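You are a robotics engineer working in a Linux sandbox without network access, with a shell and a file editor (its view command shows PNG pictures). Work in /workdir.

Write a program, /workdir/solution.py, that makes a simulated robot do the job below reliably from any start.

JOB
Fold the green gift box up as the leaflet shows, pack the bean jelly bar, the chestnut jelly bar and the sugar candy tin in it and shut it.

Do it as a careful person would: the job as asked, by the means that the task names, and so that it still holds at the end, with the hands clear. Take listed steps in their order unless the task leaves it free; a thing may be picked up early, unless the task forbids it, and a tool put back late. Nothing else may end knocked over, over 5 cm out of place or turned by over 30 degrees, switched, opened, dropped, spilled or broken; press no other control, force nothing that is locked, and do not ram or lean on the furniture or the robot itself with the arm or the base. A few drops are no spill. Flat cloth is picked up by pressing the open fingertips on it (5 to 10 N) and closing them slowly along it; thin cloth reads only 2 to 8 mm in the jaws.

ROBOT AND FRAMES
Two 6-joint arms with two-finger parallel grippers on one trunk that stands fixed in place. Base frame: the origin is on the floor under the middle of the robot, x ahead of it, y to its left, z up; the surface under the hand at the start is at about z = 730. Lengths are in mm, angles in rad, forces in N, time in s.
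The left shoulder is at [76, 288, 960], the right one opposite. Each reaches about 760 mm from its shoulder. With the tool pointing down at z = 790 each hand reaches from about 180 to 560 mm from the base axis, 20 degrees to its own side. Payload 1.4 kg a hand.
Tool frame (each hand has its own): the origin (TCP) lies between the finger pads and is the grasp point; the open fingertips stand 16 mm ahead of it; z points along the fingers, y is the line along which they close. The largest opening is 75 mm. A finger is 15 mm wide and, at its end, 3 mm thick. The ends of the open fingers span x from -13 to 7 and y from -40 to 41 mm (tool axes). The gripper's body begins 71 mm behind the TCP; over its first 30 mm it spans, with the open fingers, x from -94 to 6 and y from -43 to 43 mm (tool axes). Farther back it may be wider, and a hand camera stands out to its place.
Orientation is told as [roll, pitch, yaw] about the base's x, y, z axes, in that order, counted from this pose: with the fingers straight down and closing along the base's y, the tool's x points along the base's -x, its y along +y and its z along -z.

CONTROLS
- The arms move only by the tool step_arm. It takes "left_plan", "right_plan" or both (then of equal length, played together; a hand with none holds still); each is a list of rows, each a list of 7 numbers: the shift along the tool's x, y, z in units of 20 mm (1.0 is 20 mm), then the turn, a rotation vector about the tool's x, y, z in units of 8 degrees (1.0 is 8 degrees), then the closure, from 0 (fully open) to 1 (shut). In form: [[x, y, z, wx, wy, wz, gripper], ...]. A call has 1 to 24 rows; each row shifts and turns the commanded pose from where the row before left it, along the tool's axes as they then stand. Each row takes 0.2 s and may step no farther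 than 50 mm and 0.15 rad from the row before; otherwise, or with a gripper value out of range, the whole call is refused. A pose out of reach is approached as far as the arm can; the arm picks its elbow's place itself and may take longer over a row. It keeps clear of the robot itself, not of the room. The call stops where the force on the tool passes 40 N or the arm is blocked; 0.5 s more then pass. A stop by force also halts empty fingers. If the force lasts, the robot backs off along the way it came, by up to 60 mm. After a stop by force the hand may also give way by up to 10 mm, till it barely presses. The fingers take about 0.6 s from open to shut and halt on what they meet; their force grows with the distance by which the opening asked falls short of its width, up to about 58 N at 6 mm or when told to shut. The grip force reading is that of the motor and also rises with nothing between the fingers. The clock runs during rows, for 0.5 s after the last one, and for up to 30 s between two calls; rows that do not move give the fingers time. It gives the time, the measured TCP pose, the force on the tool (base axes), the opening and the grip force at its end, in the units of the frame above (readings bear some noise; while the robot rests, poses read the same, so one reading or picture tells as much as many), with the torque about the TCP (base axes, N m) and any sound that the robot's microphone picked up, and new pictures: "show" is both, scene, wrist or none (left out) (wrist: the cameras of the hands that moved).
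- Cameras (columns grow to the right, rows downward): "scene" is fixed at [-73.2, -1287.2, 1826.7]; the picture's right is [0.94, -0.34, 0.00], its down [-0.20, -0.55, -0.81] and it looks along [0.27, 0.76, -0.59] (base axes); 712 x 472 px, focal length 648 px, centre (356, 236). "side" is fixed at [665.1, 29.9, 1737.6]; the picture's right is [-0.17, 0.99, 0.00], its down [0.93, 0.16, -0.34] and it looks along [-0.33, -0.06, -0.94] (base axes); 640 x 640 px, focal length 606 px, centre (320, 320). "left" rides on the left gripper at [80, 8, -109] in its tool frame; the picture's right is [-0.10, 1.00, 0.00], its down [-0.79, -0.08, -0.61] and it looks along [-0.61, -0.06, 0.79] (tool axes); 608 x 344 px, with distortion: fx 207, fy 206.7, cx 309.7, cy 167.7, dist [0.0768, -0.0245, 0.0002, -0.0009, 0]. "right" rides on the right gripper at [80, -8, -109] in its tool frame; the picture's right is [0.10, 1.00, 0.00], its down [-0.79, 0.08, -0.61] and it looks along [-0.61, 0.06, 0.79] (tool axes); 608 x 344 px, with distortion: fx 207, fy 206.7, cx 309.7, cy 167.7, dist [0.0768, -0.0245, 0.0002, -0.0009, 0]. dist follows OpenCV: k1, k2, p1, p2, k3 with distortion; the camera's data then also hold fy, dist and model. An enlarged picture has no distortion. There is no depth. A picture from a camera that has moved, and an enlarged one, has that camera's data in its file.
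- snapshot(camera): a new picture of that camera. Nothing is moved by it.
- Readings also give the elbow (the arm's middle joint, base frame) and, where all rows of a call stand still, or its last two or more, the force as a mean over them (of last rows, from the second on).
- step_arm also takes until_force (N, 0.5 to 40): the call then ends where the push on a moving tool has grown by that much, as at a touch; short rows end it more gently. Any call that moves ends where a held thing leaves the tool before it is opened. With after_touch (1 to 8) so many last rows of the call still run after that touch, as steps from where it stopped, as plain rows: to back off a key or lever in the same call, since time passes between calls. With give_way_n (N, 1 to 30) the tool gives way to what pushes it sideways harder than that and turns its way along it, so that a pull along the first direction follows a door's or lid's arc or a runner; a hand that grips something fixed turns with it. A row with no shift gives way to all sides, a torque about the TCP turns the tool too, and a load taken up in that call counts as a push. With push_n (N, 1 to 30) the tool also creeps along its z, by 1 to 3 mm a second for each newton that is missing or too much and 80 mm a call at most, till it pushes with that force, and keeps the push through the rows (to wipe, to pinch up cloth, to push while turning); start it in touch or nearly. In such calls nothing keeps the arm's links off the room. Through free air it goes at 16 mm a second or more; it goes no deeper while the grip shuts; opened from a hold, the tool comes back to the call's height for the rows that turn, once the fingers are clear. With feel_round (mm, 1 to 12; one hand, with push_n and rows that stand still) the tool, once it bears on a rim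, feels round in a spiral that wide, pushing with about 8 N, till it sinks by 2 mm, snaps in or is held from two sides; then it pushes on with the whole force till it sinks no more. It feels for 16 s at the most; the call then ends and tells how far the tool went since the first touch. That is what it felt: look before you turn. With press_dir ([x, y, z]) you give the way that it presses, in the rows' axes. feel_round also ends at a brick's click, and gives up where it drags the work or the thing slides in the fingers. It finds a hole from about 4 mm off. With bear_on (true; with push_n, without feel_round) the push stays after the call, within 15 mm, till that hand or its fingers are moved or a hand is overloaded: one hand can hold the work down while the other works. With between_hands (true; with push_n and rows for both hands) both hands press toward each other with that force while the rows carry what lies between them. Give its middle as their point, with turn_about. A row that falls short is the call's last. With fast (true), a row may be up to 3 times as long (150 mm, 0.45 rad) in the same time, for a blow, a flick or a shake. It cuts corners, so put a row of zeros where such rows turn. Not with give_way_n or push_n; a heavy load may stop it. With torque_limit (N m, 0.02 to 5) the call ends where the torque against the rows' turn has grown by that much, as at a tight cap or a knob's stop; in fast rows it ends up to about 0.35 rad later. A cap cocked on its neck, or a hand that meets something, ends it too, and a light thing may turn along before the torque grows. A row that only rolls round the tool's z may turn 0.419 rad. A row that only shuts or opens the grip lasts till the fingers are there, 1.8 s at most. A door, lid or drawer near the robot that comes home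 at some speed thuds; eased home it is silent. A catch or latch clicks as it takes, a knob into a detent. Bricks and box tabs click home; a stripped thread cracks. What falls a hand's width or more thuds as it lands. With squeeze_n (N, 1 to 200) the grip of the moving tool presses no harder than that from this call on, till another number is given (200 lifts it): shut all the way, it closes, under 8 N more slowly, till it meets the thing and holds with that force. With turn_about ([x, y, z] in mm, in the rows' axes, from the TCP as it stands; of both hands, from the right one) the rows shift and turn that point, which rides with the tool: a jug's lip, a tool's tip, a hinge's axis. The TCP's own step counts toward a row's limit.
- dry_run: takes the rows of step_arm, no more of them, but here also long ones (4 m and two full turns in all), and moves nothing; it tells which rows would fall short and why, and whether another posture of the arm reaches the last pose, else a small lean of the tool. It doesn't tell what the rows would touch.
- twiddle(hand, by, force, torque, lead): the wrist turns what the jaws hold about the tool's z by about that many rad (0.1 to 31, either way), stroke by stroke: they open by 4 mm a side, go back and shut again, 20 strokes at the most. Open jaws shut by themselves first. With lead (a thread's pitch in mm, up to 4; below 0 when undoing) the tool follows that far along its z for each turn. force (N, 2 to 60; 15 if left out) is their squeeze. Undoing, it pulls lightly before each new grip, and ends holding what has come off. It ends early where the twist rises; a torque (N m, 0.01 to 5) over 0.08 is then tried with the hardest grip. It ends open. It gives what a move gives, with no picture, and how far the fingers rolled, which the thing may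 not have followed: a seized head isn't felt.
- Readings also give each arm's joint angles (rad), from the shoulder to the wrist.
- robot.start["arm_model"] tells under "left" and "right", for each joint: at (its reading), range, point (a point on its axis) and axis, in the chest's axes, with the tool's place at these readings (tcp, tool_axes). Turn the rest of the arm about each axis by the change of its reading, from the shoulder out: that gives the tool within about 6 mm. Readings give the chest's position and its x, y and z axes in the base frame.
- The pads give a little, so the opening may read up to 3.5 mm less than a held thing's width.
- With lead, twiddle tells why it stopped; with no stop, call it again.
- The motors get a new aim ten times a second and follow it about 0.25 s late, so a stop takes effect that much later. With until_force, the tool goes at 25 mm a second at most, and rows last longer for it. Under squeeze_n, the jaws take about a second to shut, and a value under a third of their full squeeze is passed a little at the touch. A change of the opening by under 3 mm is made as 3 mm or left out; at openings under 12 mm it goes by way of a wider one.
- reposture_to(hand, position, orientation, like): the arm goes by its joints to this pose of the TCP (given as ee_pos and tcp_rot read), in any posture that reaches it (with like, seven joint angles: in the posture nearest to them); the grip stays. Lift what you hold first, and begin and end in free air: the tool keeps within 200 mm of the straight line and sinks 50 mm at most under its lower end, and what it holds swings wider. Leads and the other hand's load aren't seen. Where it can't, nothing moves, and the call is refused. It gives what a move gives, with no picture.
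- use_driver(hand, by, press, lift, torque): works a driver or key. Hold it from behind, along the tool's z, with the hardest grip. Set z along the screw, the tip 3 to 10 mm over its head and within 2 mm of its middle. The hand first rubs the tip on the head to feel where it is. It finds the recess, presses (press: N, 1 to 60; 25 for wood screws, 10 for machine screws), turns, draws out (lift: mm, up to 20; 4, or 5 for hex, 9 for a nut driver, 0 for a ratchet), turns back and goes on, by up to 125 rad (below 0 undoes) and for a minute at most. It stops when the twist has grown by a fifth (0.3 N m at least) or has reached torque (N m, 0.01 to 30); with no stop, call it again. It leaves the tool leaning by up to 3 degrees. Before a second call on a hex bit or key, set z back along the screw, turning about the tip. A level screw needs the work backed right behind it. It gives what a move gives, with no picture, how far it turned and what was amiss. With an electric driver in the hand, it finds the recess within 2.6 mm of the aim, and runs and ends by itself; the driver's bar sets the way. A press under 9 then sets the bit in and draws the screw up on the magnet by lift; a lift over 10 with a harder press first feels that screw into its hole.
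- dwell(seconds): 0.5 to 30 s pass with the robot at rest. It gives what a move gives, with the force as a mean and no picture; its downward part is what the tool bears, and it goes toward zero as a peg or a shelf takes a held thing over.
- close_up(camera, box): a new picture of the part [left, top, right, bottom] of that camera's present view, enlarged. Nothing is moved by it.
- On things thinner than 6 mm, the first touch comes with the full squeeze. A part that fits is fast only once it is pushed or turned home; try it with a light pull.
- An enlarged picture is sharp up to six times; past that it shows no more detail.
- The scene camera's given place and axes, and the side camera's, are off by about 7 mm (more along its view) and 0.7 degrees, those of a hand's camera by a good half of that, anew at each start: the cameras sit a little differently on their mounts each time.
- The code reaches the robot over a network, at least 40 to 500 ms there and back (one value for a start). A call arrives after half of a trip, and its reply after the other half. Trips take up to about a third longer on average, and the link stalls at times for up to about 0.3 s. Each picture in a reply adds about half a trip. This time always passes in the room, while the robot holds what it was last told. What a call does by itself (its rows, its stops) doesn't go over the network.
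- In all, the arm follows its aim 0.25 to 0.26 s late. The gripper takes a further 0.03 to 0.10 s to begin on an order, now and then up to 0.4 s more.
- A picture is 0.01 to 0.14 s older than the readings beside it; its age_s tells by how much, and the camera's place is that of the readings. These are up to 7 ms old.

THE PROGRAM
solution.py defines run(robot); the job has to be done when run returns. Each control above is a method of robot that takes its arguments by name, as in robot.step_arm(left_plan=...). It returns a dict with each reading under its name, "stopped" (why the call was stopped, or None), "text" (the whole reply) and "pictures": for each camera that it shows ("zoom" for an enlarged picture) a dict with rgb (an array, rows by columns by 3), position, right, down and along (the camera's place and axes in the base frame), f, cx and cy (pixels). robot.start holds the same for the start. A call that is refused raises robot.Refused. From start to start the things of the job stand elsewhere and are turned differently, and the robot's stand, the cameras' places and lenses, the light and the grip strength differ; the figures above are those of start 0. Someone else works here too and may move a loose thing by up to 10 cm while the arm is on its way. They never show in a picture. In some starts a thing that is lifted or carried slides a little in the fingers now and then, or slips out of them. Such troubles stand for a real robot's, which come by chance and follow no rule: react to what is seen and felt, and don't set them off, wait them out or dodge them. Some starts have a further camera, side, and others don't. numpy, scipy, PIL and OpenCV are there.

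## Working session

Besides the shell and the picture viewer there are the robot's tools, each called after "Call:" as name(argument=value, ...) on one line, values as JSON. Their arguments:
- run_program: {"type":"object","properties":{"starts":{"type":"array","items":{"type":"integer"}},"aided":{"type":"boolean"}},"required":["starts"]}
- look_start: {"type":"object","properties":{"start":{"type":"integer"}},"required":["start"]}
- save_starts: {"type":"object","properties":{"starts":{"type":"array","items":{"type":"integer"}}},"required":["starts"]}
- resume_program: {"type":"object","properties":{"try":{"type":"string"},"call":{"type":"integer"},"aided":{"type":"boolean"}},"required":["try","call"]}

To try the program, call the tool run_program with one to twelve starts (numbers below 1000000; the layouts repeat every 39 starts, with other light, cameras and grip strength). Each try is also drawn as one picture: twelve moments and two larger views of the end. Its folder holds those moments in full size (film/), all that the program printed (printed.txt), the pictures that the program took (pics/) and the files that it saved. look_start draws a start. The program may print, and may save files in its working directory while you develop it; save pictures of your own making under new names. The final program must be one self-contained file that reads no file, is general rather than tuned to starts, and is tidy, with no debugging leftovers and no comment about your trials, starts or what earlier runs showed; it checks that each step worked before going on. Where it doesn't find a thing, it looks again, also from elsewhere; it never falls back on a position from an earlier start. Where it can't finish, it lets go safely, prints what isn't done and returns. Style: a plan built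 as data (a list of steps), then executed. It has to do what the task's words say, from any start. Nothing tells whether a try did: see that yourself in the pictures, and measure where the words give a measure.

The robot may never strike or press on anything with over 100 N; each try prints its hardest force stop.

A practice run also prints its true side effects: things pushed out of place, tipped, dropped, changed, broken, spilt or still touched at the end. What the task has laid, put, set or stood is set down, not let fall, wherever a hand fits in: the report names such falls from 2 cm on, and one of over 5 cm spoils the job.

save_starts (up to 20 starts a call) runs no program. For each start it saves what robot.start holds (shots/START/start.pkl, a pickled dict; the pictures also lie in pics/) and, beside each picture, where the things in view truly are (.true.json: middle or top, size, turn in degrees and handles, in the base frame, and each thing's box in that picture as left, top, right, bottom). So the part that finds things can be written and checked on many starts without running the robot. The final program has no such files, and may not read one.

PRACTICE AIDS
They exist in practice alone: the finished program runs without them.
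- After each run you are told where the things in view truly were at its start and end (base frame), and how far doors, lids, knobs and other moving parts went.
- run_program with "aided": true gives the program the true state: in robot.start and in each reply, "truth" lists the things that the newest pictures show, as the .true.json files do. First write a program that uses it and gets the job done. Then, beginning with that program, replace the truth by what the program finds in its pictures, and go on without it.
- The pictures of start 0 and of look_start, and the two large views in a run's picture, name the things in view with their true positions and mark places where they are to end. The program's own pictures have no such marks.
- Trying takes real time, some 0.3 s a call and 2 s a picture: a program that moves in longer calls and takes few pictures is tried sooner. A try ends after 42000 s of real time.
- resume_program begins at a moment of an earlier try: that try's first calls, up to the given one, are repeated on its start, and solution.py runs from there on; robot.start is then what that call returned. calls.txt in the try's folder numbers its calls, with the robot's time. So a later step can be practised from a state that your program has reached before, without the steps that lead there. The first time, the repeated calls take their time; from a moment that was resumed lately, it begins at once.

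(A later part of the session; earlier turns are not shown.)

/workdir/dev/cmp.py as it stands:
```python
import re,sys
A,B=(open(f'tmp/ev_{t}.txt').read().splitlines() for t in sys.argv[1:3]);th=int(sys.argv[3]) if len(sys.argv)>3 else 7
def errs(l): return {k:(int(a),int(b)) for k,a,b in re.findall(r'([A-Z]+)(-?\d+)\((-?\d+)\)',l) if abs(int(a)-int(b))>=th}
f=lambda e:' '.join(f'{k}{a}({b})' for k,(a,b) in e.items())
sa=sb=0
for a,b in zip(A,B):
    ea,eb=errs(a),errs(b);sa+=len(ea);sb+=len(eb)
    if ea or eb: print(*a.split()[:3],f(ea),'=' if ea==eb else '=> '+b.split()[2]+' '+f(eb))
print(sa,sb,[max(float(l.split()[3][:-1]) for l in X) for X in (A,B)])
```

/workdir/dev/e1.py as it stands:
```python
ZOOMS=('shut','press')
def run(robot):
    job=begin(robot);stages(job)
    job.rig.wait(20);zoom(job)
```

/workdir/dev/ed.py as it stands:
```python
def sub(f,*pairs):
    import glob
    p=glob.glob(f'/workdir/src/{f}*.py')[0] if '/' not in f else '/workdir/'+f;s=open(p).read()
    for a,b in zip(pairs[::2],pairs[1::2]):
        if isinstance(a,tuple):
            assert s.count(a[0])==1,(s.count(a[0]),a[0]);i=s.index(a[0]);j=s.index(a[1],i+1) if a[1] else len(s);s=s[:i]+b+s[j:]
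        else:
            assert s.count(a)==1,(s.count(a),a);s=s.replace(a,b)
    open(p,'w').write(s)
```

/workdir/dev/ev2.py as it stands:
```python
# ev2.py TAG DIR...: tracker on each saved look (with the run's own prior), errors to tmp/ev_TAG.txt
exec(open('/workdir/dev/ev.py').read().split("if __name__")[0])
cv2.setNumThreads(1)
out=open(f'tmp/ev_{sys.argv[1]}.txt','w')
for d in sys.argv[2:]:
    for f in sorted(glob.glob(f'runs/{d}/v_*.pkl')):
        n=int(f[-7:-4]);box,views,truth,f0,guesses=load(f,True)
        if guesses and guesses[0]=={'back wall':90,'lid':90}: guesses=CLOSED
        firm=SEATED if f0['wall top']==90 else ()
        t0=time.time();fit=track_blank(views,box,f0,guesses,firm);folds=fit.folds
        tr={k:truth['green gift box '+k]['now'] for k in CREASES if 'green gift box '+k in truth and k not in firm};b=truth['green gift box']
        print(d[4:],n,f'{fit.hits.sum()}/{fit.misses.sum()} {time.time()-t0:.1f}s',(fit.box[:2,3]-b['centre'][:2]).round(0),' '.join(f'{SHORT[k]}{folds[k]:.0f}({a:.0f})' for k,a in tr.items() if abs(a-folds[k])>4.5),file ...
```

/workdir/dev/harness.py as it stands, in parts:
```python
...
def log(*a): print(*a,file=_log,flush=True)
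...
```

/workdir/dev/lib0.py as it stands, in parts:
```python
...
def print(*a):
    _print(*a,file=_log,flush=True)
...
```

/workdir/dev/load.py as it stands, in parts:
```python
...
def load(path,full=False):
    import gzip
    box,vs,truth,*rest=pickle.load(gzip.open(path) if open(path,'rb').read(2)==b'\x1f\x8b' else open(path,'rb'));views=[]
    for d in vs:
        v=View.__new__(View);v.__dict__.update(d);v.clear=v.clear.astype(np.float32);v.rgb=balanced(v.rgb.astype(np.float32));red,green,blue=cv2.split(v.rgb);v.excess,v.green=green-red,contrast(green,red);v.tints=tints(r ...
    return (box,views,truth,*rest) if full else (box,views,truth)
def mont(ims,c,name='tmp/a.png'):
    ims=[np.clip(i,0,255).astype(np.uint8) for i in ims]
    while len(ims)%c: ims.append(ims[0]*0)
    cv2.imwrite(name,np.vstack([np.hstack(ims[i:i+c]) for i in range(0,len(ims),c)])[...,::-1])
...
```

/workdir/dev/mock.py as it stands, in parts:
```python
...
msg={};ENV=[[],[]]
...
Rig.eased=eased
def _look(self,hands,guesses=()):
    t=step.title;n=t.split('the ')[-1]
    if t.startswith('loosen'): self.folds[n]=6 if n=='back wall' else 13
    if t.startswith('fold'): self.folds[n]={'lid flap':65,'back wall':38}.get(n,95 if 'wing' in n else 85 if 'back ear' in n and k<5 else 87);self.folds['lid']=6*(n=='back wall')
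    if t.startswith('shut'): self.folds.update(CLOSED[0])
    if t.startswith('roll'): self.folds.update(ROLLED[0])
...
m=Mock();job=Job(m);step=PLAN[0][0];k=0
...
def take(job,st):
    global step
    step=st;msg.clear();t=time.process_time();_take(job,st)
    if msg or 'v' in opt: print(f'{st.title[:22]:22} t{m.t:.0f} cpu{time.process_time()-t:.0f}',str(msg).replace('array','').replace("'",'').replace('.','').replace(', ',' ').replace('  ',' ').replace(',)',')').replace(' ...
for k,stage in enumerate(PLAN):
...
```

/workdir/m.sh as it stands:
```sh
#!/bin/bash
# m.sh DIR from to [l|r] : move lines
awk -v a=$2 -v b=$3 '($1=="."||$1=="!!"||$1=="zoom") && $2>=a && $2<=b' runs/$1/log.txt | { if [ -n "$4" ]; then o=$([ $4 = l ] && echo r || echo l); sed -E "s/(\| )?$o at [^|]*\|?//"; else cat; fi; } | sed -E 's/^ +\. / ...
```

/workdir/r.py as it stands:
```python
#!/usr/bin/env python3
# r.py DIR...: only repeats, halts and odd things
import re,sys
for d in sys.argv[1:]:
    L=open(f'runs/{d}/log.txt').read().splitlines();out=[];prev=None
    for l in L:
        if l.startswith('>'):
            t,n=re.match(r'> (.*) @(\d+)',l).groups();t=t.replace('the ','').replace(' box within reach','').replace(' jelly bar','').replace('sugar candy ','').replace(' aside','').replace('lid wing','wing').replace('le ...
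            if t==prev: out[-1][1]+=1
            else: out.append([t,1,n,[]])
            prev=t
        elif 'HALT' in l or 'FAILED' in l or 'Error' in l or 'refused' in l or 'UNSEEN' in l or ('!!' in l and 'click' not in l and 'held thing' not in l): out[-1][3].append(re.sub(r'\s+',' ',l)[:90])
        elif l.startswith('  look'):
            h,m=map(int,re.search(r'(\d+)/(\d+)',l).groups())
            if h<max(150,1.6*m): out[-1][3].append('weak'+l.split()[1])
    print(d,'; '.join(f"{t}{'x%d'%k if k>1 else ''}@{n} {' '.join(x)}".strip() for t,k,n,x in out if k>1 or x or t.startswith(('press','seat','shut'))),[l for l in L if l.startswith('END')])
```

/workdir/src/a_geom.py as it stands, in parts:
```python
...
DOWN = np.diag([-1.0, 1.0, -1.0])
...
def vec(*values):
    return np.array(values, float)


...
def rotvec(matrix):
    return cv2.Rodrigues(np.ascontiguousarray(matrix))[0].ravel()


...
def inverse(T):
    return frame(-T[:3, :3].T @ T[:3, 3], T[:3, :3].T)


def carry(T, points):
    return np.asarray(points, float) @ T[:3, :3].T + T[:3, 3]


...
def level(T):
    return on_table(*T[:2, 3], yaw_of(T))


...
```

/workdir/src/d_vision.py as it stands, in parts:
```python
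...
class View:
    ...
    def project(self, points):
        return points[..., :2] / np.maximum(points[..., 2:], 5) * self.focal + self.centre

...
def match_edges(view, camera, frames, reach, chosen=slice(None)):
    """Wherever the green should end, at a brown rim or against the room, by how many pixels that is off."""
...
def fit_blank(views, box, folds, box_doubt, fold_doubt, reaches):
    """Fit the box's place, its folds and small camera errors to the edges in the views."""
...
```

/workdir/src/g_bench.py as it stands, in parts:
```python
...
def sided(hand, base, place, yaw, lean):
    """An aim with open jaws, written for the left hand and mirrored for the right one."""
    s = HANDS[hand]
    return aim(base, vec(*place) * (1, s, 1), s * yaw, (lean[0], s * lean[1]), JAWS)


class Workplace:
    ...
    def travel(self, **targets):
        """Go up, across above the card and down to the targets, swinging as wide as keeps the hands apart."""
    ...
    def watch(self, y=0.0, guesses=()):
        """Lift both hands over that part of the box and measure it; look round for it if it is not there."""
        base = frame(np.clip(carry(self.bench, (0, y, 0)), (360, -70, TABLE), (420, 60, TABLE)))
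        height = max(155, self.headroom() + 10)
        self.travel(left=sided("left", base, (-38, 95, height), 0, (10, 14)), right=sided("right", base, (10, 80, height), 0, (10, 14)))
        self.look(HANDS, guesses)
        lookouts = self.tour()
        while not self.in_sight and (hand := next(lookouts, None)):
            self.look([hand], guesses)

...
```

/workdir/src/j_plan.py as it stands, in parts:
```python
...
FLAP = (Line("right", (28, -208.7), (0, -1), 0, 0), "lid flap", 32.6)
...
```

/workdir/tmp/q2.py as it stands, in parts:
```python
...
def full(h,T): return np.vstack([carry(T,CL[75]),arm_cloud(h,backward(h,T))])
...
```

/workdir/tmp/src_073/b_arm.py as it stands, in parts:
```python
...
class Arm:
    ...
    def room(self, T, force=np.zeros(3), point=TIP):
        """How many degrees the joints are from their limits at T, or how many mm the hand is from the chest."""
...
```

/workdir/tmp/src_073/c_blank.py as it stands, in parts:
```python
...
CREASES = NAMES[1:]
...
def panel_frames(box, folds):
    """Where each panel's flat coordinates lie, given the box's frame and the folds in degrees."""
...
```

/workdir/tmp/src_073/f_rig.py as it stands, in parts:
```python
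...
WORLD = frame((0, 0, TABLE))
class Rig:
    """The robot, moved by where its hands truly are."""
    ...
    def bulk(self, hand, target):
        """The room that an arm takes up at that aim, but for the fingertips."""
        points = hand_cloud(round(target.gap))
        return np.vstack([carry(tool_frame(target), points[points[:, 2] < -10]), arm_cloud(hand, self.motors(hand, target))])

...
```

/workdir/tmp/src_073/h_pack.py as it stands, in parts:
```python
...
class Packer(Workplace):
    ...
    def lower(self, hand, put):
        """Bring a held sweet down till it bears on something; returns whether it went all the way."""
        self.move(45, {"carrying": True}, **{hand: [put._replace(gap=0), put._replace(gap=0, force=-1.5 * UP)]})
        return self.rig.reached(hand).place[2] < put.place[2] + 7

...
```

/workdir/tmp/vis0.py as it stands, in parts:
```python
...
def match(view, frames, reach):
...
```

```bash
cd /workdir; python3 - <<'E'
exec(open('dev/ed.py').read())
sub('dev/mock.py','def _look(self','''_post=Rig.postures
def post(self,h,place,force,obs):
    r=_post(self,h,place,force,obs);d=cKDTree(obs).query(self.bulk(h,r[0]))[0].min()
    if d<8 or 'loosen' in step.title and 'p' in opt: msg['pin']=(h[0],round(d),round(self.room(h,r[0])),np.degrees(Rotation.from_matrix(r[0].axes@DOWN).as_euler('XYZ')),len(r))
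    return r
Rig.postures=post
def _look(self''',"if msg or 'v' in opt:","if 'mv' not in opt: msg.pop('mv',0)\n    if msg or 'v' in opt:")
E
export OMP_NUM_THREADS=1 OPENBLAS_NUM_THREADS=1; for s in 16 4; do python3 dev/mock.py $s last=7 p=1 > tmp/m$s.txt 2>&1 & done; wait; for s in 0 5; do python3 dev/mock.py $s last=7 p=1 > tmp/m$s.txt 2>&1 & done; wait; grep -hE "==|pin" tmp/m{16,4,0,5}.txt | cut -c1-200; (python3 dev/ev2.py a 074_start{16,4,0,1} 073_start4 &  python3 dev/ev2.py b 073_start{16,9,10,2,5}; wait); cat tmp/ev_a.txt tmp/ev_b.txt > tmp/ev_c.txt; python3 dev/cmp.py c c 6 | grep -v WT | tr '\n' ';'
```

```text
== 16 front 158.0 stations [array([386., -54.]), array([418.,  92.]), array([398.,  70.])]
loosen the left side   t120 cpu1 {pin: (l 25 13 [-20  0  0] 16)}
loosen the right side  t192 cpu1 {pin: (r 20 17 [ 10 -10 -59] 12)}
loosen the front wall  t383 cpu1 {pin: (l 19 45 [-40 -9 -33] 52)}
loosen the left lid wi t506 cpu1 {pin: (r 23 47 [30 0 0] 31)}
loosen the right lid w t536 cpu1 {pin: (r 23 7 [ 31 -19 65] 11)}
loosen the back wall   t649 cpu1 {pin: (r 18 57 [40 -9 33] 64)}
== 4 front 186.0 stations [array([386.,  76.]), array([418.,  92.]), array([418.,  92.])]
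loosen the left side   t147 cpu1 {pin: (l 22 38 [-20  0  0] 35)}
loosen the right side  t219 cpu1 {pin: (r 22 40 [40 0 90] 15)}
loosen the front wall  t414 cpu1 {pin: (l 16 27 [-42 -18 23] 116)}
loosen the left lid wi t536 cpu1 {pin: (r 23 47 [30 0 0] 31)}
loosen the right lid w t565 cpu1 {pin: (r 23 7 [ 31 -19 65] 11)}
loosen the back wall   t678 cpu1 {pin: (r 18 57 [40 -9 33] 64)}
== 0 front 266.0 stations [array([396.,  76.]), array([422.,  92.]), array([422.,  92.])]
loosen the left side   t165 cpu1 {pin: (l 22 7 [-20 10  2] 42)}
loosen the right side  t237 cpu1 {pin: (r 22 42 [40 0 90] 23)}
loosen the front wall  t432 cpu1 {pin: (l 16 30 [-42 -18 23] 115)}
loosen the left lid wi t554 cpu1 {pin: (r 23 46 [30 0 0] 34)}
loosen the right lid w t584 cpu1 {pin: (r 23 7 [ 31 -19 65] 15)}
loosen the back wall   t697 cpu1 {pin: (r 18 57 [40 -9 33] 65)}
== 5 front 294.0 stations [array([387.,  76.]), array([418.,  92.]), array([418.,  92.])]
loosen the left side   t137 cpu1 {pin: (l 24 20 [-10 10 61] 41)}
loosen the front wall  t375 cpu1 {pin: (l 16 27 [-42 -18 23] 116)}
loosen the left lid wi t498 cpu1 {pin: (r 23 22 [20 10 -2] 33)}
loosen the back wall   t613 cpu1 {pin: (r 18 57 [40 -9 33] 64)}
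start16 144 589/12 LW-4(2) =;start16 153 590/17 LW-4(2) =;start16 163 585/13 LW-5(2) =;start16 183 593/13 LS17(23) =;start16 203 563/24 LW-5(1) =;start16 212 549/25 LW-5(1) =;start16 221 547/28 LW-5(1) =;start16 230 550/27 LW-5(1) =;start16 239 554/22 LW-5(1) =;start4 125 592/13 RS0(10) =;start4 135 602/11 RS2(12) =;start4 145 602/15 RS1(13) RBE6(0) =;start4 166 587/19 RS1(13) RBE6(0) =;start4 397 625/148 BW34(40) LID9(1) =;start4 477 377/137 FLAP68(83) =;start0 159 566/25 RS15(21) =;start0 169 560/33 RS16(23) =;start0 204 601/146 RBE3(-13) =;start0 381 607/207 LID8(0) =;start0 395 628/196 LID6(0) =;start0 411 578/206 LID7(1) =;start0 420 239/79 FLAP55(62) LBE94(88) =;start0 453 436/155 FLAP56(62) =;start0 491 373/143 FLAP65(85) =;start1 284 655/93 LW7(14) =;start1 297 641/120 LW8(14) =;start1 307 641/112 LW17(24) =;start1 430 288/20 LBE97(90) =;start1 462 509/67 FLAP53(60) =;start1 500 373/128 FLAP64(85) =;start4 115 571/15 RS5(13) =;start4 124 574/10 RS5(13) =;start4 133 572/14 RS4(13) RBE6(0) =;start4 141 511/16 RS4(13) =;start4 403 575/138 BW34(40) LID10(1) =;start4 480 346/100 FLAP65(83) =;start4 505 315/82 FLAP67(83) =;start16 90 548/12 LW-4(2) =;start16 119 530/22 LW-5(1) =;start16 155 629/47 LW-5(1) =;start16 400 522/110 LW135(96) =;start16 435 409/91 FLAP34(27) =;start9 367 312/373 FLAP72(65) =;start9 386 291/329 FW75(89) LID7(1) LBE99(90) =;start9 404 314/388 LID11(1) LBE53(90) LW103(95) =;start9 439 309/389 BW50(40) LBE53(90) LW107(95) =;start9 469 341/108 FLAP67(83) =;start10 385 624/153 BW4(10) LID8(0) =;start10 491 320/132 FLAP67(83) LBE100(89) RBE95(89) =;start2 459 408/87 FLAP69(85) =;start5 157 580/63 RBE1(-6) =;start5 327 654/166 BW4(10) LID9(0) =;start5 353 570/142 BW31(37) LID9(1) =;start5 430 340/112 FLAP66(83) =;93 93 [13.2, 13.2];
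```

```bash
cd /workdir; cat > tmp/t2.py <<'E'
exec(open('dev/load.py').read())
ims=[]
for d,n in [('074_start4',145),('074_start16',144)]:
    box,views,truth,f0,g=load(f'runs/{d}/v_{n:03d}.pkl',True)
    folds={**f0,**{k:truth['green gift box '+k]['now'] for k in CREASES if 'green gift box '+k in truth}}
    print({k:v for k,v in folds.items() if abs(v)>.5},truth['green gift box'])
    fit=fit_blank(views,level(box),folds,vec(6,6,.5,.004,.004,.06),np.full(14,.01),(10,6,4,3,3))
    print(fit.box[2,3],np.degrees(rotvec(fit.box[:3,:3]@level(fit.box)[:3,:3].T)))
    fr=panel_frames(fit.box,fit.folds)
    for v,c in zip(views,fit.cameras):
        e=inverse(v.camera)@c;m=match_edges(v,c,fr,3);print(e[:3,3],np.degrees(rotvec(e[:3,:3])),'mean off',m.offset[m.found].mean().round(2),m.offset[m.found].std().round(2),carry(inverse(fit.box),c[:3,3]))
        im=cv2.resize(np.clip(v.rgb*1.1,0,255).astype(np.uint8),None,fx=2,fy=2,interpolation=cv2.INTER_CUBIC)
        for q,nn,o,f in list(zip(v.project(m.point),m.normal,m.offset,m.found)):
            if f: cv2.line(im,tuple(np.round(q*2+.5).astype(int)),tuple(np.round((q+nn*o*12)*2+.5).astype(int)),(255,0,0) if o>0 else (255,255,0),1)
        ims.append(im[:460,250:950])
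mont(ims,2)
E
python3 tmp/t2.py
```

```text
{'front wall': 1.1, 'left side': 16.5, 'left lid wing': 1.4, 'right side': 12.9, 'right lid wing': 1.5} {'name': 'green gift box', 'centre': [400.0, 76.0, 732.0], 'size': [163.0, 118.0, 3.0], 'yaw': -169.0, 'tilt': 0, 'foot_top_z': [730.0, 733.0]}
730.241377851186 [0.1 0.1 0. ]
[ 0.  -0.1 -0. ] [ 0.   0.1 -0. ] mean off -0.0 0.26 [-138.9  -72.4  288.6]
[-0.2 -0.2  0.4] [-0.  -0.1 -0. ] mean off 0.04 0.29 [117.1 -66.2 280. ]
{'front wall': 1.0, 'left side': 12.7, 'left front ear': 0.6, 'left back ear': 0.6, 'left lid wing': 1.5, 'right side': 1.3} {'name': 'green gift box', 'centre': [391.0, -36.0, 732.0], 'size': [163.0, 118.0, 3.0], 'yaw': -165.0, 'tilt': 0, 'foot_top_z': [730.0, 733.0]}
729.7001186967665 [-0.   0.1 -0. ]
[0.1 0.  0.4] [-0.   0.3  0. ] mean off 0.03 0.3 [-153.8  -58.3  288.1]
[ 0.2  0.3 -0.9] [-0.1 -0.1  0. ] mean off -0.15 0.38 [106.5 -76.5 287.5]
```

View /workdir/tmp/a.png

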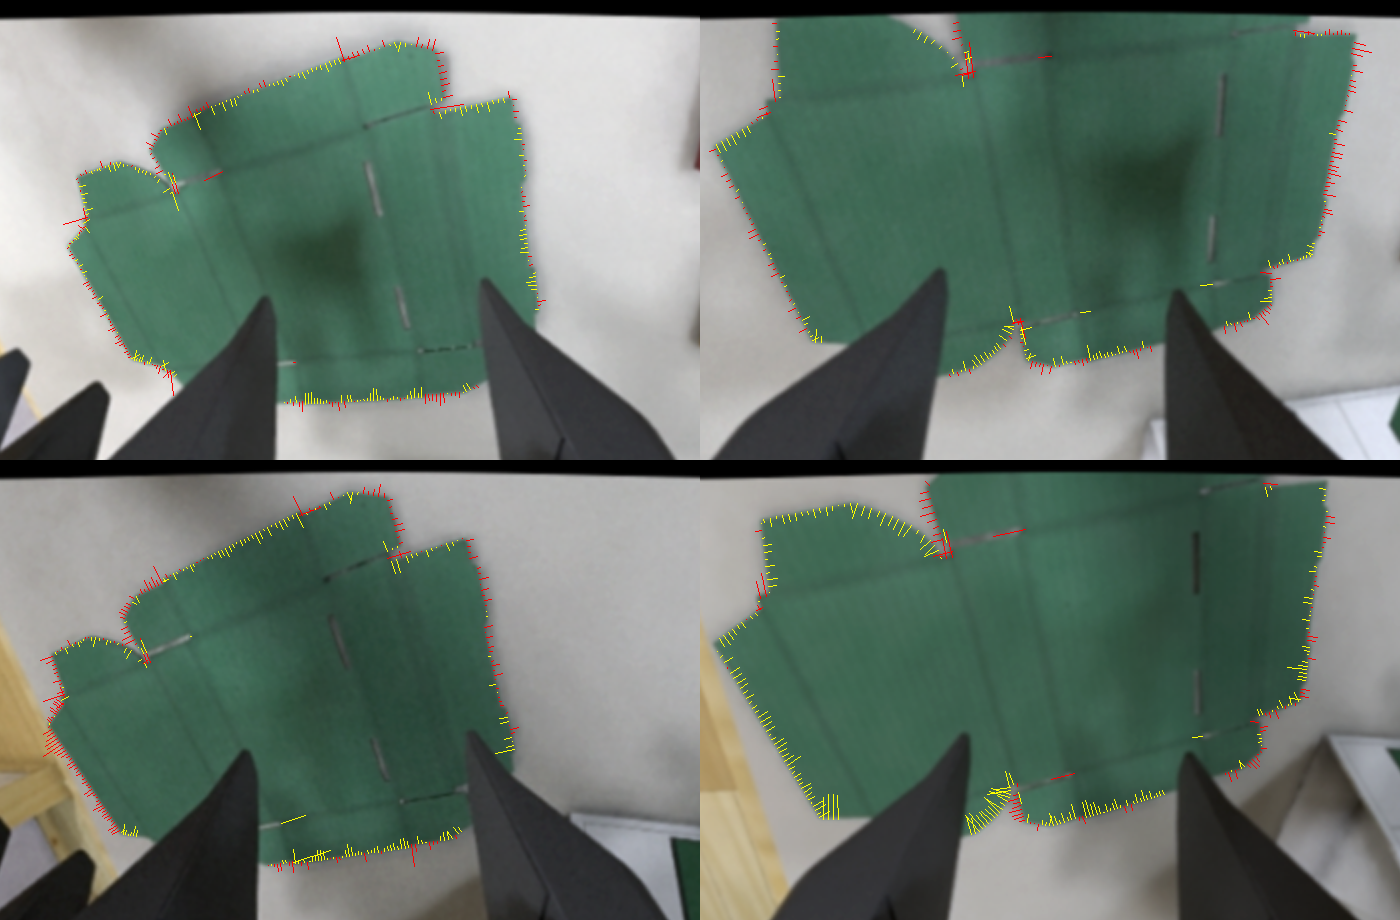

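```bash
cd /workdir; python3 - <<'E'
exec(open('dev/ed.py').read())
sub('g','''        self.travel(left=sided("left", base, (-38, 95, height), 0, (10, 14)), right=sided("right", base, (10, 80, height), 0, (10, 14)))
''','''        left = sided("left", base, (-25, 95, height), 0, (10, 14))
        if guesses and {"right side", "right lid wing"} & set(guesses[0]):  # from overhead, a near flap's angle does not show
            left = sided("left", WORLD, (312, base[1, 3] + 70, 85), 0, (-8, 14))
        self.travel(left=left, right=sided("right", base, (10, 80, height), 0, (10, 14)))
''')
E
cat > q.py <<'E'
#!/usr/bin/env python3
# q.py DIR...: estimate/truth after each loosen and fold
import gzip,pickle,sys,re
K={'left side':'LS','right side':'RS','front wall':'FW','back wall':'BW','lid flap':'FLAP','left lid wing':'LW','right lid wing':'RW','left front ear':'LFE','right front ear':'RFE','left back ear':'LBE','right back ear':'RBE'}
for d in sys.argv[1:]:
    L=open(f'runs/{d}/log.txt').read().splitlines();t=None;o=[]
    for l in L:
        if l.startswith('>'): t=re.match(r'> (\w+) the (.*) @',l).groups()
        elif l.startswith('  look') and t and t[0] in('loosen','fold'):
            n=int(l.split()[1]);tr=pickle.load(gzip.open(f'runs/{d}/v_{n:03d}.pkl'))[2].get('green gift box '+t[1],{}).get('now',-99)
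            k=K[t[1]];m=re.search(r' '+k+r'(-?\d+)',l);e=int(m[1]) if m else 0
            o.append(f"{k.lower() if t[0]=='loosen' else k}{e}"+(f"/{tr:.0f}" if abs(tr-e)>2.5 else ''));t=None
    z=[l for l in L if l.startswith('  zoom')]
    print(d[4:],*o,'|',*(re.findall(r'(?:BW|LID|FLAP|WT|LW|RW)\d+',z[-1]) if z else []))
E
chmod +x q.py; ./mk.sh dev/e1.py; export OMP_NUM_THREADS=1 OPENBLAS_NUM_THREADS=1; for s in 16 3; do python3 dev/mock.py $s last=6 > tmp/m$s.txt 2>&1 & done; wait; cut -c1-200 tmp/m16.txt tmp/m3.txt
```

```text
== 16 front 158.0 stations [array([386., -54.]), array([418.,  92.]), array([398.,  70.])]
set the sugar candy ti t73 cpu2 {lleaf: (12)}
fold the right front e t294 cpu1 {leased: (-10 [-53 29 125 21  5 111] npfloat64(1700))}
fold the left back ear t326 cpu1 {reased: (-10 [23 86 14 84 -3 -9] npfloat64(4240))}
t 621
== 3 front 302.0 stations [array([388.,  76.]), array([418.,  92.]), array([418.,  92.])]
fold the left back ear t326 cpu1 {reased: (-25 [ 34 86 14 84 -3 -20] npfloat64(4260))}
roll the front wall in t456 cpu2 {hands: (7)}
t 593
```

Call:
run_program(starts=[16,6,7,8], aided=true)

```text
start 16: the program ran to its end; ended at 1208 s after 476 calls; force stops 0; side effects: none; picture: runs/075_start16/film.png
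truly, at the start (base frame, mm): green gift box middle [322.0, 27.0, 731.0], turned -109.0 degrees; bean jelly bar middle [241.0, 302.0, 739.0], turned 149.0 degrees; green gift box inside top [324.0, 26.0, 733.0], turned -109.0 degrees; chestnut jelly bar middle [401.0, 359.0, 739.0], turned -171.0 degrees; sugar candy tin middle [350.0, -218.0, 739.0], turned 16.0 degrees; green gift box right side middle [290.0, -70.0, 731.0], turned to 0.0 degrees (shut 90.0, open 0.0); green gift box right front ear middle [213.0, -44.0, 731.0], turned to -0.0 degrees (shut 90.0, open 0.0); green gift box front wall middle [247.0, 52.0, 731.0], turned to -0.0 degrees (shut 90.0, open 0.0); green gift box right back ear middle [365.0, -95.0, 731.0], turned to 0.0 degrees (shut 90.0, open 0.0); green gift box wall top middle [224.0, 60.0, 731.0], turned to -0.0 degrees (shut 90.0, open 0.0); green gift box left front ear middle [278.0, 149.0, 731.0], turned to -0.0 degrees (shut 90.0, open 0.0); green gift box inner wall middle [202.0, 67.0, 731.0], turned to 0.0 degrees (shut 90.0, open 0.0); green gift box back wall middle [398.0, 1.0, 731.0], turned to -0.0 degrees (shut 90.0, open 0.0); green gift box left side middle [355.0, 123.0, 731.0], turned to 0.0 degrees (shut 90.0, open 0.0); green gift box right lid wing middle [441.0, -111.0, 731.0], turned to 0.0 degrees (shut 90.0, open 0.0); green gift box lid middle [469.0, -23.0, 731.0], turned to -0.0 degrees (shut 90.0, open 0.0)
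truly, at the end (base frame, mm): green gift box middle [392.0, 77.0, 731.0], turned -172.0 degrees; bean jelly bar middle [423.0, 53.0, 742.0], turned -170.0 degrees; green gift box inside top [392.0, 76.0, 733.0], turned -172.0 degrees; chestnut jelly bar middle [418.0, 95.0, 742.0], turned -172.0 degrees; sugar candy tin middle [355.0, 66.0, 742.0], turned 35.0 degrees; green gift box wall top middle [384.0, 133.0, 773.0], turned to 89.2 degrees (shut 90.0, open 0.0); green gift box lid flap middle [385.0, 125.0, 763.0], turned to 88.4 degrees (shut 90.0, open 0.0); green gift box lid middle [393.0, 70.0, 776.0], turned to 90.1 degrees (shut 90.0, open 0.0); green gift box back wall middle [400.0, 18.0, 752.0], turned to 86.6 degrees (shut 90.0, open 0.0); green gift box front wall middle [384.0, 136.0, 752.0], turned to 89.2 degrees (shut 90.0, open 0.0); green gift box inner wall middle [385.0, 129.0, 752.0], turned to 89.9 degrees (shut 90.0, open 0.0); green gift box right front ear middle [329.0, 125.0, 752.0], turned to 89.5 degrees (shut 90.0, open 0.0); green gift box right back ear middle [342.0, 14.0, 752.0], turned to 89.3 degrees (shut 90.0, open 0.0); green gift box left back ear middle [457.0, 30.0, 752.0], turned to 89.2 degrees (shut 90.0, open 0.0); green gift box left front ear middle [440.0, 140.0, 752.0], turned to 89.5 degrees (shut 90.0, open 0.0); green gift box right lid wing middle [316.0, 63.0, 761.0], turned to 89.3 degrees (shut 90.0, open 0.0)
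truly, parts that move: green gift box right side turns from 90 (shut) to 0 (open) degrees: 0 at the start, 0 to 144.2 on the way, 90 at the end; green gift box right front ear turns from 90 (shut) to 0 (open) degrees: -0 at the start, -23.2 to 144.5 on the way, 89.5 at the end; green gift box front wall turns from 90 (shut) to 0 (open) degrees: -0 at the start, -0 to 90.6 on the way, 89.2 at the end; green gift box right back ear turns from 90 (shut) to 0 (open) degrees: 0 at the start, -23.2 to 156.1 on the way, 89.3 at the end; green gift box wall top turns from 90 (shut) to 0 (open) degrees: -0 at the start, -0.1 to 96.4 on the way, 89.2 at the end; green gift box left front ear turns from 90 (shut) to 0 (open) degrees: -0 at the start, -9.1 to 149.1 on the way, 89.5 at the end; green gift box inner wall turns from 90 (shut) to 0 (open) degrees: 0 at the start, 0 to 110.1 on the way, 89.9 at the end; green gift box back wall turns from 90 (shut) to 0 (open) degrees: -0 at the start, -0.6 to 90.7 on the way, 86.6 at the end

start 6: the program ran to its end; ended at 1175 s after 457 calls; force stops 0; side effects: none; picture: runs/075_start6/film.png
truly, at the start (base frame, mm): green gift box middle [462.0, 65.0, 731.0], turned -114.0 degrees; bean jelly bar middle [346.0, 319.0, 739.0], turned -1.0 degrees; green gift box inside top [464.0, 65.0, 733.0], turned -114.0 degrees; chestnut jelly bar middle [576.0, 226.0, 739.0], turned -25.0 degrees; sugar candy tin middle [549.0, -183.0, 739.0], turned -128.0 degrees; green gift box right front ear middle [347.0, 4.0, 731.0], turned to -0.0 degrees (shut 90.0, open 0.0); green gift box right side middle [421.0, -28.0, 731.0], turned to 0.0 degrees (shut 90.0, open 0.0); green gift box inner wall middle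 [346.0, 116.0, 731.0], turned to 0.0 degrees (shut 90.0, open 0.0); green gift box left front ear middle [428.0, 191.0, 731.0], turned to -0.0 degrees (shut 90.0, open 0.0); green gift box wall top middle [367.0, 107.0, 731.0], turned to -0.0 degrees (shut 90.0, open 0.0); green gift box front wall middle [389.0, 97.0, 731.0], turned to -0.0 degrees (shut 90.0, open 0.0); green gift box right back ear middle [494.0, -60.0, 731.0], turned to 0.0 degrees (shut 90.0, open 0.0); green gift box left side middle [503.0, 159.0, 731.0], turned to 0.0 degrees (shut 90.0, open 0.0); green gift box right lid wing middle [569.0, -81.0, 731.0], turned to 0.0 degrees (shut 90.0, open 0.0); green gift box back wall middle [535.0, 34.0, 731.0], turned to -0.0 degrees (shut 90.0, open 0.0); green gift box left back ear middle [575.0, 127.0, 731.0], turned to 0.0 degrees (shut 90.0, open 0.0)
truly, at the end (base frame, mm): green gift box middle [423.0, 108.0, 731.0], turned 167.0 degrees; bean jelly bar middle [443.0, 79.0, 742.0], turned -14.0 degrees; green gift box inside top [422.0, 106.0, 733.0], turned 167.0 degrees; chestnut jelly bar middle [454.0, 118.0, 742.0], turned -13.0 degrees; sugar candy tin middle [384.0, 113.0, 742.0], turned -127.0 degrees; green gift box wall top middle [435.0, 162.0, 773.0], turned to 84.3 degrees (shut 90.0, open 0.0); green gift box lid middle [421.0, 101.0, 775.0], turned to 90.6 degrees (shut 90.0, open 0.0); green gift box lid flap middle [433.0, 154.0, 762.0], turned to 88.2 degrees (shut 90.0, open 0.0); green gift box right front ear middle [381.0, 175.0, 752.0], turned to 89.5 degrees (shut 90.0, open 0.0); green gift box right lid wing middle [347.0, 121.0, 760.0], turned to 92.0 degrees (shut 90.0, open 0.0); green gift box inner wall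 middle [434.0, 159.0, 753.0], turned to 94.7 degrees (shut 90.0, open 0.0); green gift box front wall middle [436.0, 166.0, 752.0], turned to 89.3 degrees (shut 90.0, open 0.0); green gift box right side middle [343.0, 126.0, 752.0], turned to 90.1 degrees (shut 90.0, open 0.0); green gift box left back ear middle [467.0, 40.0, 752.0], turned to 89.2 degrees (shut 90.0, open 0.0); green gift box back wall middle [409.0, 49.0, 752.0], turned to 86.6 degrees (shut 90.0, open 0.0); green gift box left front ear middle [490.0, 150.0, 753.0], turned to 89.5 degrees (shut 90.0, open 0.0)
truly, parts that move: green gift box right front ear turns from 90 (shut) to 0 (open) degrees: -0 at the start, -23.4 to 148.8 on the way, 89.5 at the end; green gift box right side turns from 90 (shut) to 0 (open) degrees: 0 at the start, 0 to 144.2 on the way, 90.1 at the end; green gift box inner wall turns from 90 (shut) to 0 (open) degrees: 0 at the start, 0 to 109.7 on the way, 94.7 at the end; green gift box left front ear turns from 90 (shut) to 0 (open) degrees: -0 at the start, -17.2 to 148.7 on the way, 89.5 at the end; green gift box wall top turns from 90 (shut) to 0 (open) degrees: -0 at the start, -0 to 97.1 on the way, 84.3 at the end; green gift box front wall turns from 90 (shut) to 0 (open) degrees: -0 at the start, -0 to 90.6 on the way, 89.3 at the end; green gift box right back ear turns from 90 (shut) to 0 (open) degrees: 0 at the start, -23.4 to 151.1 on the way, 89.3 at the end; green gift box left side turns from 90 (shut) to 0 (open) degrees: 0 at the start, 0 to 142 on the way, 88.7 at the end

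start 7: the program ran to its end; ended at 1263 s after 514 calls; force stops 0; side effects: none; picture: runs/075_start7/film.png
truly, at the start (base frame, mm): green gift box middle [347.0, -119.0, 731.0], turned -110.0 degrees; bean jelly bar middle [508.0, 128.0, 739.0], turned 68.0 degrees; green gift box inside top [348.0, -120.0, 733.0], turned -110.0 degrees; chestnut jelly bar middle [278.0, 48.0, 739.0], turned -164.0 degrees; sugar candy tin middle [305.0, -313.0, 739.0], turned -144.0 degrees; green gift box right side middle [311.0, -215.0, 731.0], turned to 0.0 degrees (shut 90.0, open 0.0); green gift box left front ear middle [306.0, 4.0, 731.0], turned to -0.0 degrees (shut 90.0, open 0.0); green gift box right back ear middle [385.0, -242.0, 731.0], turned to 0.0 degrees (shut 90.0, open 0.0); green gift box right front ear middle [235.0, -187.0, 731.0], turned to -0.0 degrees (shut 90.0, open 0.0); green gift box back wall middle [421.0, -147.0, 731.0], turned to -0.0 degrees (shut 90.0, open 0.0); green gift box inner wall middle [227.0, -75.0, 731.0], turned to 0.0 degrees (shut 90.0, open 0.0); green gift box wall top middle [249.0, -83.0, 731.0], turned to -0.0 degrees (shut 90.0, open 0.0); green gift box left side middle [382.0, -24.0, 731.0], turned to 0.0 degrees (shut 90.0, open 0.0); green gift box front wall middle [272.0, -92.0, 731.0], turned to -0.0 degrees (shut 90.0, open 0.0); green gift box right lid wing middle [462.0, -260.0, 731.0], turned to 0.0 degrees (shut 90.0, open 0.0); green gift box lid middle [491.0, -173.0, 731.0], turned to -0.0 degrees (shut 90.0, open 0.0)
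truly, at the end (base frame, mm): green gift box middle [413.0, 106.0, 731.0], turned 168.0 degrees; bean jelly bar middle [433.0, 78.0, 742.0], turned -12.0 degrees; green gift box inside top [413.0, 104.0, 733.0], turned 168.0 degrees; chestnut jelly bar middle [445.0, 115.0, 742.0], turned 168.0 degrees; sugar candy tin middle [374.0, 110.0, 742.0], turned 166.0 degrees; green gift box wall top middle [425.0, 160.0, 772.0], turned to 93.5 degrees (shut 90.0, open 0.0); green gift box lid middle [412.0, 99.0, 770.0], turned to 95.5 degrees (shut 90.0, open 0.0); green gift box right front ear middle [370.0, 172.0, 752.0], turned to 89.5 degrees (shut 90.0, open 0.0); green gift box front wall middle [426.0, 164.0, 752.0], turned to 89.3 degrees (shut 90.0, open 0.0); green gift box inner wall middle [424.0, 157.0, 752.0], turned to 85.5 degrees (shut 90.0, open 0.0); green gift box lid flap middle [423.0, 152.0, 751.0], turned to 83.9 degrees (shut 90.0, open 0.0); green gift box right lid wing middle [339.0, 116.0, 755.0], turned to 96.6 degrees (shut 90.0, open 0.0); green gift box left back ear middle [458.0, 39.0, 752.0], turned to 89.3 degrees (shut 90.0, open 0.0); green gift box back wall middle [400.0, 47.0, 752.0], turned to 87.1 degrees (shut 90.0, open 0.0); green gift box right side middle [333.0, 123.0, 752.0], turned to 89.6 degrees (shut 90.0, open 0.0); green gift box left front ear middle [480.0, 148.0, 752.0], turned to 89.5 degrees (shut 90.0, open 0.0)
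truly, parts that move: green gift box right side turns from 90 (shut) to 0 (open) degrees: 0 at the start, -0.1 to 144 on the way, 89.6 at the end; green gift box left front ear turns from 90 (shut) to 0 (open) degrees: -0 at the start, -9.3 to 151.4 on the way, 89.5 at the end; green gift box right back ear turns from 90 (shut) to 0 (open) degrees: 0 at the start, -22.7 to 149.6 on the way, 89.3 at the end; green gift box right front ear turns from 90 (shut) to 0 (open) degrees: -0 at the start, -22.7 to 149 on the way, 89.5 at the end; green gift box back wall turns from 90 (shut) to 0 (open) degrees: -0 at the start, -0.4 to 90.6 on the way, 87.1 at the end; green gift box inner wall turns from 90 (shut) to 0 (open) degrees: 0 at the start, 0 to 109 on the way, 85.5 at the end; green gift box wall top turns from 90 (shut) to 0 (open) degrees: -0 at the start, -0.1 to 97 on the way, 93.5 at the end; green gift box left side turns from 90 (shut) to 0 (open) degrees: 0 at the start, 0 to 138.7 on the way, 89.6 at the end

start 8: the program ran to its end; ended at 1194 s after 489 calls; force stops 0; side effects: none; picture: runs/075_start8/film.png
truly, at the start (base frame, mm): green gift box middle [348.0, -50.0, 731.0], turned -79.0 degrees; bean jelly bar middle [276.0, 191.0, 739.0], turned -135.0 degrees; green gift box inside top [350.0, -50.0, 733.0], turned -79.0 degrees; chestnut jelly bar middle [374.0, 272.0, 739.0], turned -136.0 degrees; sugar candy tin middle [343.0, -250.0, 739.0], turned 29.0 degrees; green gift box front wall middle [270.0, -65.0, 731.0], turned to -0.0 degrees (shut 90.0, open 0.0); green gift box right side middle [368.0, -150.0, 731.0], turned to 0.0 degrees (shut 90.0, open 0.0); green gift box right front ear middle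 [288.0, -166.0, 731.0], turned to -0.0 degrees (shut 90.0, open 0.0); green gift box wall top middle [247.0, -70.0, 731.0], turned to -0.0 degrees (shut 90.0, open 0.0); green gift box inner wall middle [224.0, -74.0, 731.0], turned to 0.0 degrees (shut 90.0, open 0.0); green gift box left back ear middle [407.0, 65.0, 731.0], turned to 0.0 degrees (shut 90.0, open 0.0); green gift box left side middle [329.0, 50.0, 731.0], turned to 0.0 degrees (shut 90.0, open 0.0); green gift box back wall middle [427.0, -35.0, 731.0], turned to -0.0 degrees (shut 90.0, open 0.0); green gift box right back ear middle [446.0, -135.0, 731.0], turned to 0.0 degrees (shut 90.0, open 0.0); green gift box left lid wing middle [485.0, 70.0, 731.0], turned to 0.0 degrees (shut 90.0, open 0.0); green gift box left front ear middle [249.0, 35.0, 731.0], turned to -0.0 degrees (shut 90.0, open 0.0)
truly, at the end (base frame, mm): green gift box middle [417.0, 111.0, 731.0], turned 168.0 degrees; bean jelly bar middle [437.0, 83.0, 742.0], turned 168.0 degrees; green gift box inside top [416.0, 110.0, 733.0], turned 168.0 degrees; chestnut jelly bar middle [448.0, 122.0, 742.0], turned 168.0 degrees; sugar candy tin middle [377.0, 115.0, 742.0], turned 5.0 degrees; green gift box wall top middle [428.0, 166.0, 772.0], turned to 92.5 degrees (shut 90.0, open 0.0); green gift box lid middle [415.0, 104.0, 776.0], turned to 89.8 degrees (shut 90.0, open 0.0); green gift box lid flap middle [427.0, 158.0, 763.0], turned to 88.7 degrees (shut 90.0, open 0.0); green gift box right front ear middle [373.0, 178.0, 752.0], turned to 89.5 degrees (shut 90.0, open 0.0); green gift box right lid wing middle [341.0, 123.0, 761.0], turned to 92.6 degrees (shut 90.0, open 0.0); green gift box inner wall middle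 [428.0, 162.0, 752.0], turned to 86.5 degrees (shut 90.0, open 0.0); green gift box front wall middle [429.0, 169.0, 752.0], turned to 89.3 degrees (shut 90.0, open 0.0); green gift box right side middle [337.0, 128.0, 752.0], turned to 89.6 degrees (shut 90.0, open 0.0); green gift box left back ear middle [462.0, 45.0, 752.0], turned to 89.3 degrees (shut 90.0, open 0.0); green gift box back wall middle [404.0, 52.0, 752.0], turned to 86.6 degrees (shut 90.0, open 0.0); green gift box left front ear middle [483.0, 155.0, 752.0], turned to 89.5 degrees (shut 90.0, open 0.0)
truly, parts that move: green gift box front wall turns from 90 (shut) to 0 (open) degrees: -0 at the start, -0 to 90.6 on the way, 89.3 at the end; green gift box right side turns from 90 (shut) to 0 (open) degrees: 0 at the start, 0 to 145.4 on the way, 89.6 at the end; green gift box right front ear turns from 90 (shut) to 0 (open) degrees: -0 at the start, -26.5 to 146.8 on the way, 89.5 at the end; green gift box wall top turns from 90 (shut) to 0 (open) degrees: -0 at the start, -0 to 96.5 on the way, 92.5 at the end; green gift box inner wall turns from 90 (shut) to 0 (open) degrees: 0 at the start, 0 to 109.7 on the way, 86.5 at the end; green gift box left back ear turns from 90 (shut) to 0 (open) degrees: 0 at the start, -5.8 to 156.6 on the way, 89.3 at the end; green gift box left side turns from 90 (shut) to 0 (open) degrees: 0 at the start, 0 to 137.1 on the way, 89.6 at the end; green gift box back wall turns from 90 (shut) to 0 (open) degrees: -0 at the start, -0.2 to 90.6 on the way, 86.6 at the end
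```

```bash
cd /workdir; ./q.py 075_start{16,6,7,8}; ./r.py 075_start{16,6,7,8}
```

```text
start16 ls11/14 LS84 rs15 RS86 LFE88 RFE85 LBE90 RBE90 fw10 LS84 lw9/14 LW13/20 LW95 RW55 RW90 bw7/10 FLAP56 BW38 | RW89 WT89 BW87 LID90 FLAP88
start6 ls11 LS20 LS86 rs15 RS85 LFE88 RFE87 LBE93 RBE88 fw11 LS86 lw13 rw14 LW91 RW93 bw7/11 FLAP71 BW37 | WT84 BW87 RW92 LID91 FLAP88
start7 ls10/13 LS19 LS83 rs17 RS85 LFE89 RFE87 LBE93 RBE88 fw10 LS84 lw13 LW95 RW97 bw6/10 FLAP71 BW35/38 | WT94 BW87 RW97 LID96 FLAP84
start8 ls11 LS20/24 LS82 rs15 RS86 LFE88 RFE85 LBE93 RBE92 fw10 LS83 lw7/14 LW21 LW96 RW51 RW92 bw7/10 FLAP66 BW32/39 | WT92 BW87 RW93 LID90 FLAP89
075_start16 set tinx2@36; layx3@57; fold Lwingx2@268; fold Rwingx2@295; shut box@422 ['END @450 t1183']
075_start6 set tinx2@36; layx2@57; fold Lsidex2@83; loosen Rwing@264  !! 266 right hand out of reach, approached as far as the arm can: row 8 (row 8: the arm w; shut box@400 ['END @428 t1150']
075_start7 set tinx2@47; layx7@69; fold Lsidex2@136; layx2@308; shut box@461 ['END @491 t1234']
075_start8 set tinx2@45; layx4@67; fold Lsidex2@109; fold Lwingx2@285; fold Rwingx2@313; shut box@436 ['END @464 t1169']
```

```bash
cd /workdir; rm -rf tmp/src_075; cp -r src tmp/src_075; F='s/dry \[[^]]*\] //g'; ./s.py 075_start16 235 335 | sed -E "$F" | cut -c1-170; ./s.py 075_start8 255 350 | sed -E "$F" | cut -c1-170;  ./s.py 075_start7 60 130 | sed -E "$F" | cut -c1-120; ./m.sh 075_start7 69 100 | cut -c1-140 | awk 'NR%4==2||NR%4==3'; ./m.sh 075_start8 313 335 l | cut -c1-80
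```

```text
075_start16 
lay @249 |259 571/139 [415 93] -103 WT90 IW90 RFE90
loosen left lid wing @259 |268 586/154 [416 94] -103 LW9(14)
fold left lid wing @268 |279 589/139 [417 93] -103 LW13(20)
fold left lid wing @279 |295 596/150 [417 93] -103 LW95
fold right lid wing @295 |310 599/111 [417 94] -103 RW55
fold right lid wing @310 |322 653/107 [417 94] -103 RW90
loosen back wall @322 |335 574/203 [416 94] -103 BW7 LID4(0)
fold lid flap @335 |348 569/208 [411 100] -101 FLAP56
075_start8 
lay @266 |276 607/126 [415 93] -103 WT90(93) IW90(86) RFE90
loosen left lid wing @276 |285 658/81 [417 94] -103 LW7(14)
fold left lid wing @285 |296 653/91 [418 92] -103 LW21
fold left lid wing @296 |313 650/102 [418 92] -103 LW96
fold right lid wing @313 |329 643/73 [418 93] -103 RW51
fold right lid wing @329 |343 696/75 [418 93] -103 RW92
loosen back wall @343 |356 663/147 [417 93] -103 BW7 LID4(0)
075_start7 
lay @69 |78 510/8 [329 38] -44
lay @78 |86 533/9 [358 73] -59
lay @86 |94 551/5 [373 78] -67
lay @94 |102 555/7 [378 79] -70
lay @102 |110 554/5 [380 79] -71
lay @110 |118 550/8 [380 79] -71
lay @118 |126 556/3 [382 78] -72
loosen left side @126 |136 589/13 [382 79] -72 LS10(13)
73 l at [-8 305 -1] aim [8 313 3] f[1 2 -5] F[-2 -4 5] g0 | r at [-20 75 5] aim [-23 74 3] f[-1 2 -5] F[0 -3 6] g0
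74 l at [-1 318 -1] aim [18 324 3] f[1 2 -5] F[-9 -3 8] g0 | r at [-22 75 5] aim [-28 70 3] f[-1 2 -5] F[3 -1 6] g0
81 l at [-25 187 0] aim [-7 199 3] f[2 1 -5] F[-3 -3 5] g0 | r at [60 -33 5] aim [59 -32 3] f[-1 2 -5] F[0 -5 7] g0
82 l at [-13 199 0] aim [3 211 3] f[2 1 -5] F[-3 -3 5] g0 | r at [60 -33 5] aim [59 -36 3] f[-1 2 -5] F[3 0 5] g0
89 l at [-108 95 3] aim [-100 103 3] f[1 2 -5] F[-3 -3 6] g0 | r at [83 -62 5] aim [80 -59 3] f[-2 1 -5] F[3 -1 6] g0
90 l at [-105 101 3] aim [-97 106 3] f[1 2 -5] F[-3 -5 3] g0 | r at [82 -62 5] aim [79 -61 3] f[-2 1 -5] F[3 0 6] g0
97 l at [-129 15 3] aim [-121 32 3] f[1 2 -5] F[-3 -3 7] g0 | r at [112 -67 5] aim [106 -66 3] f[-1 -2 -5] F[3 2 8] g0
98 l at [-123 36 3] aim [-118 46 3] f[1 2 -5] F[-1 -3 6] g0 | r at [109 -69 5] aim [104 -71 3] f[-1 -2 -5] F[2 3 5] g0
316 l at [154 -118 3] aim [156 -115 4] f[0 0 -2] F[0 -1 6] g63 
317 l at [155 -104 13] aim [156 -105 14] f[0 4 1] F[1 -3 -2] g63 
318 l at [155 -102 18] aim [156 -98 22] f[0 3 1] F[0 -4 -3] g63 
319 l at [154 -100 20] aim [156 -93 22] f[0 3 1] F[-4 -8 -1] g63 
320 l at [155 -99 21] aim [156 -90 22] f[0 4 1] F[-1 -7 0] g64 
321 l at [155 -93 24] aim [156 -88 21] f[0 5 1] F[-1 -7 2] g64 
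322 l at [158 -57 31] aim [156 -82 21] f[0 7 1] F[-2 -3 -1] g63 
323 l at [150 -52 8] aim [156 -61 13] f[0 3 -4] F[0 0 0] g63 
325 l at [154 -96 47] aim [156 -96 48] f[0 0 0] F[1 0 -1] g63 
332 l at [157 -103 14] aim [156 -101 14] f[0 0 0] F[0 -2 0] g63 
333 l at [159 -73 25] aim [156 -86 20] f[0 4 1] F[0 -3 -1] g63 
334 l at [158 -66 22] aim [156 -67 19] f[0 3 -2] F[0 -3 2] g63 
335 l at [158 -62 17] aim [156 -62 15] f[0 2 -3] F[0 -4 4] g63 
```

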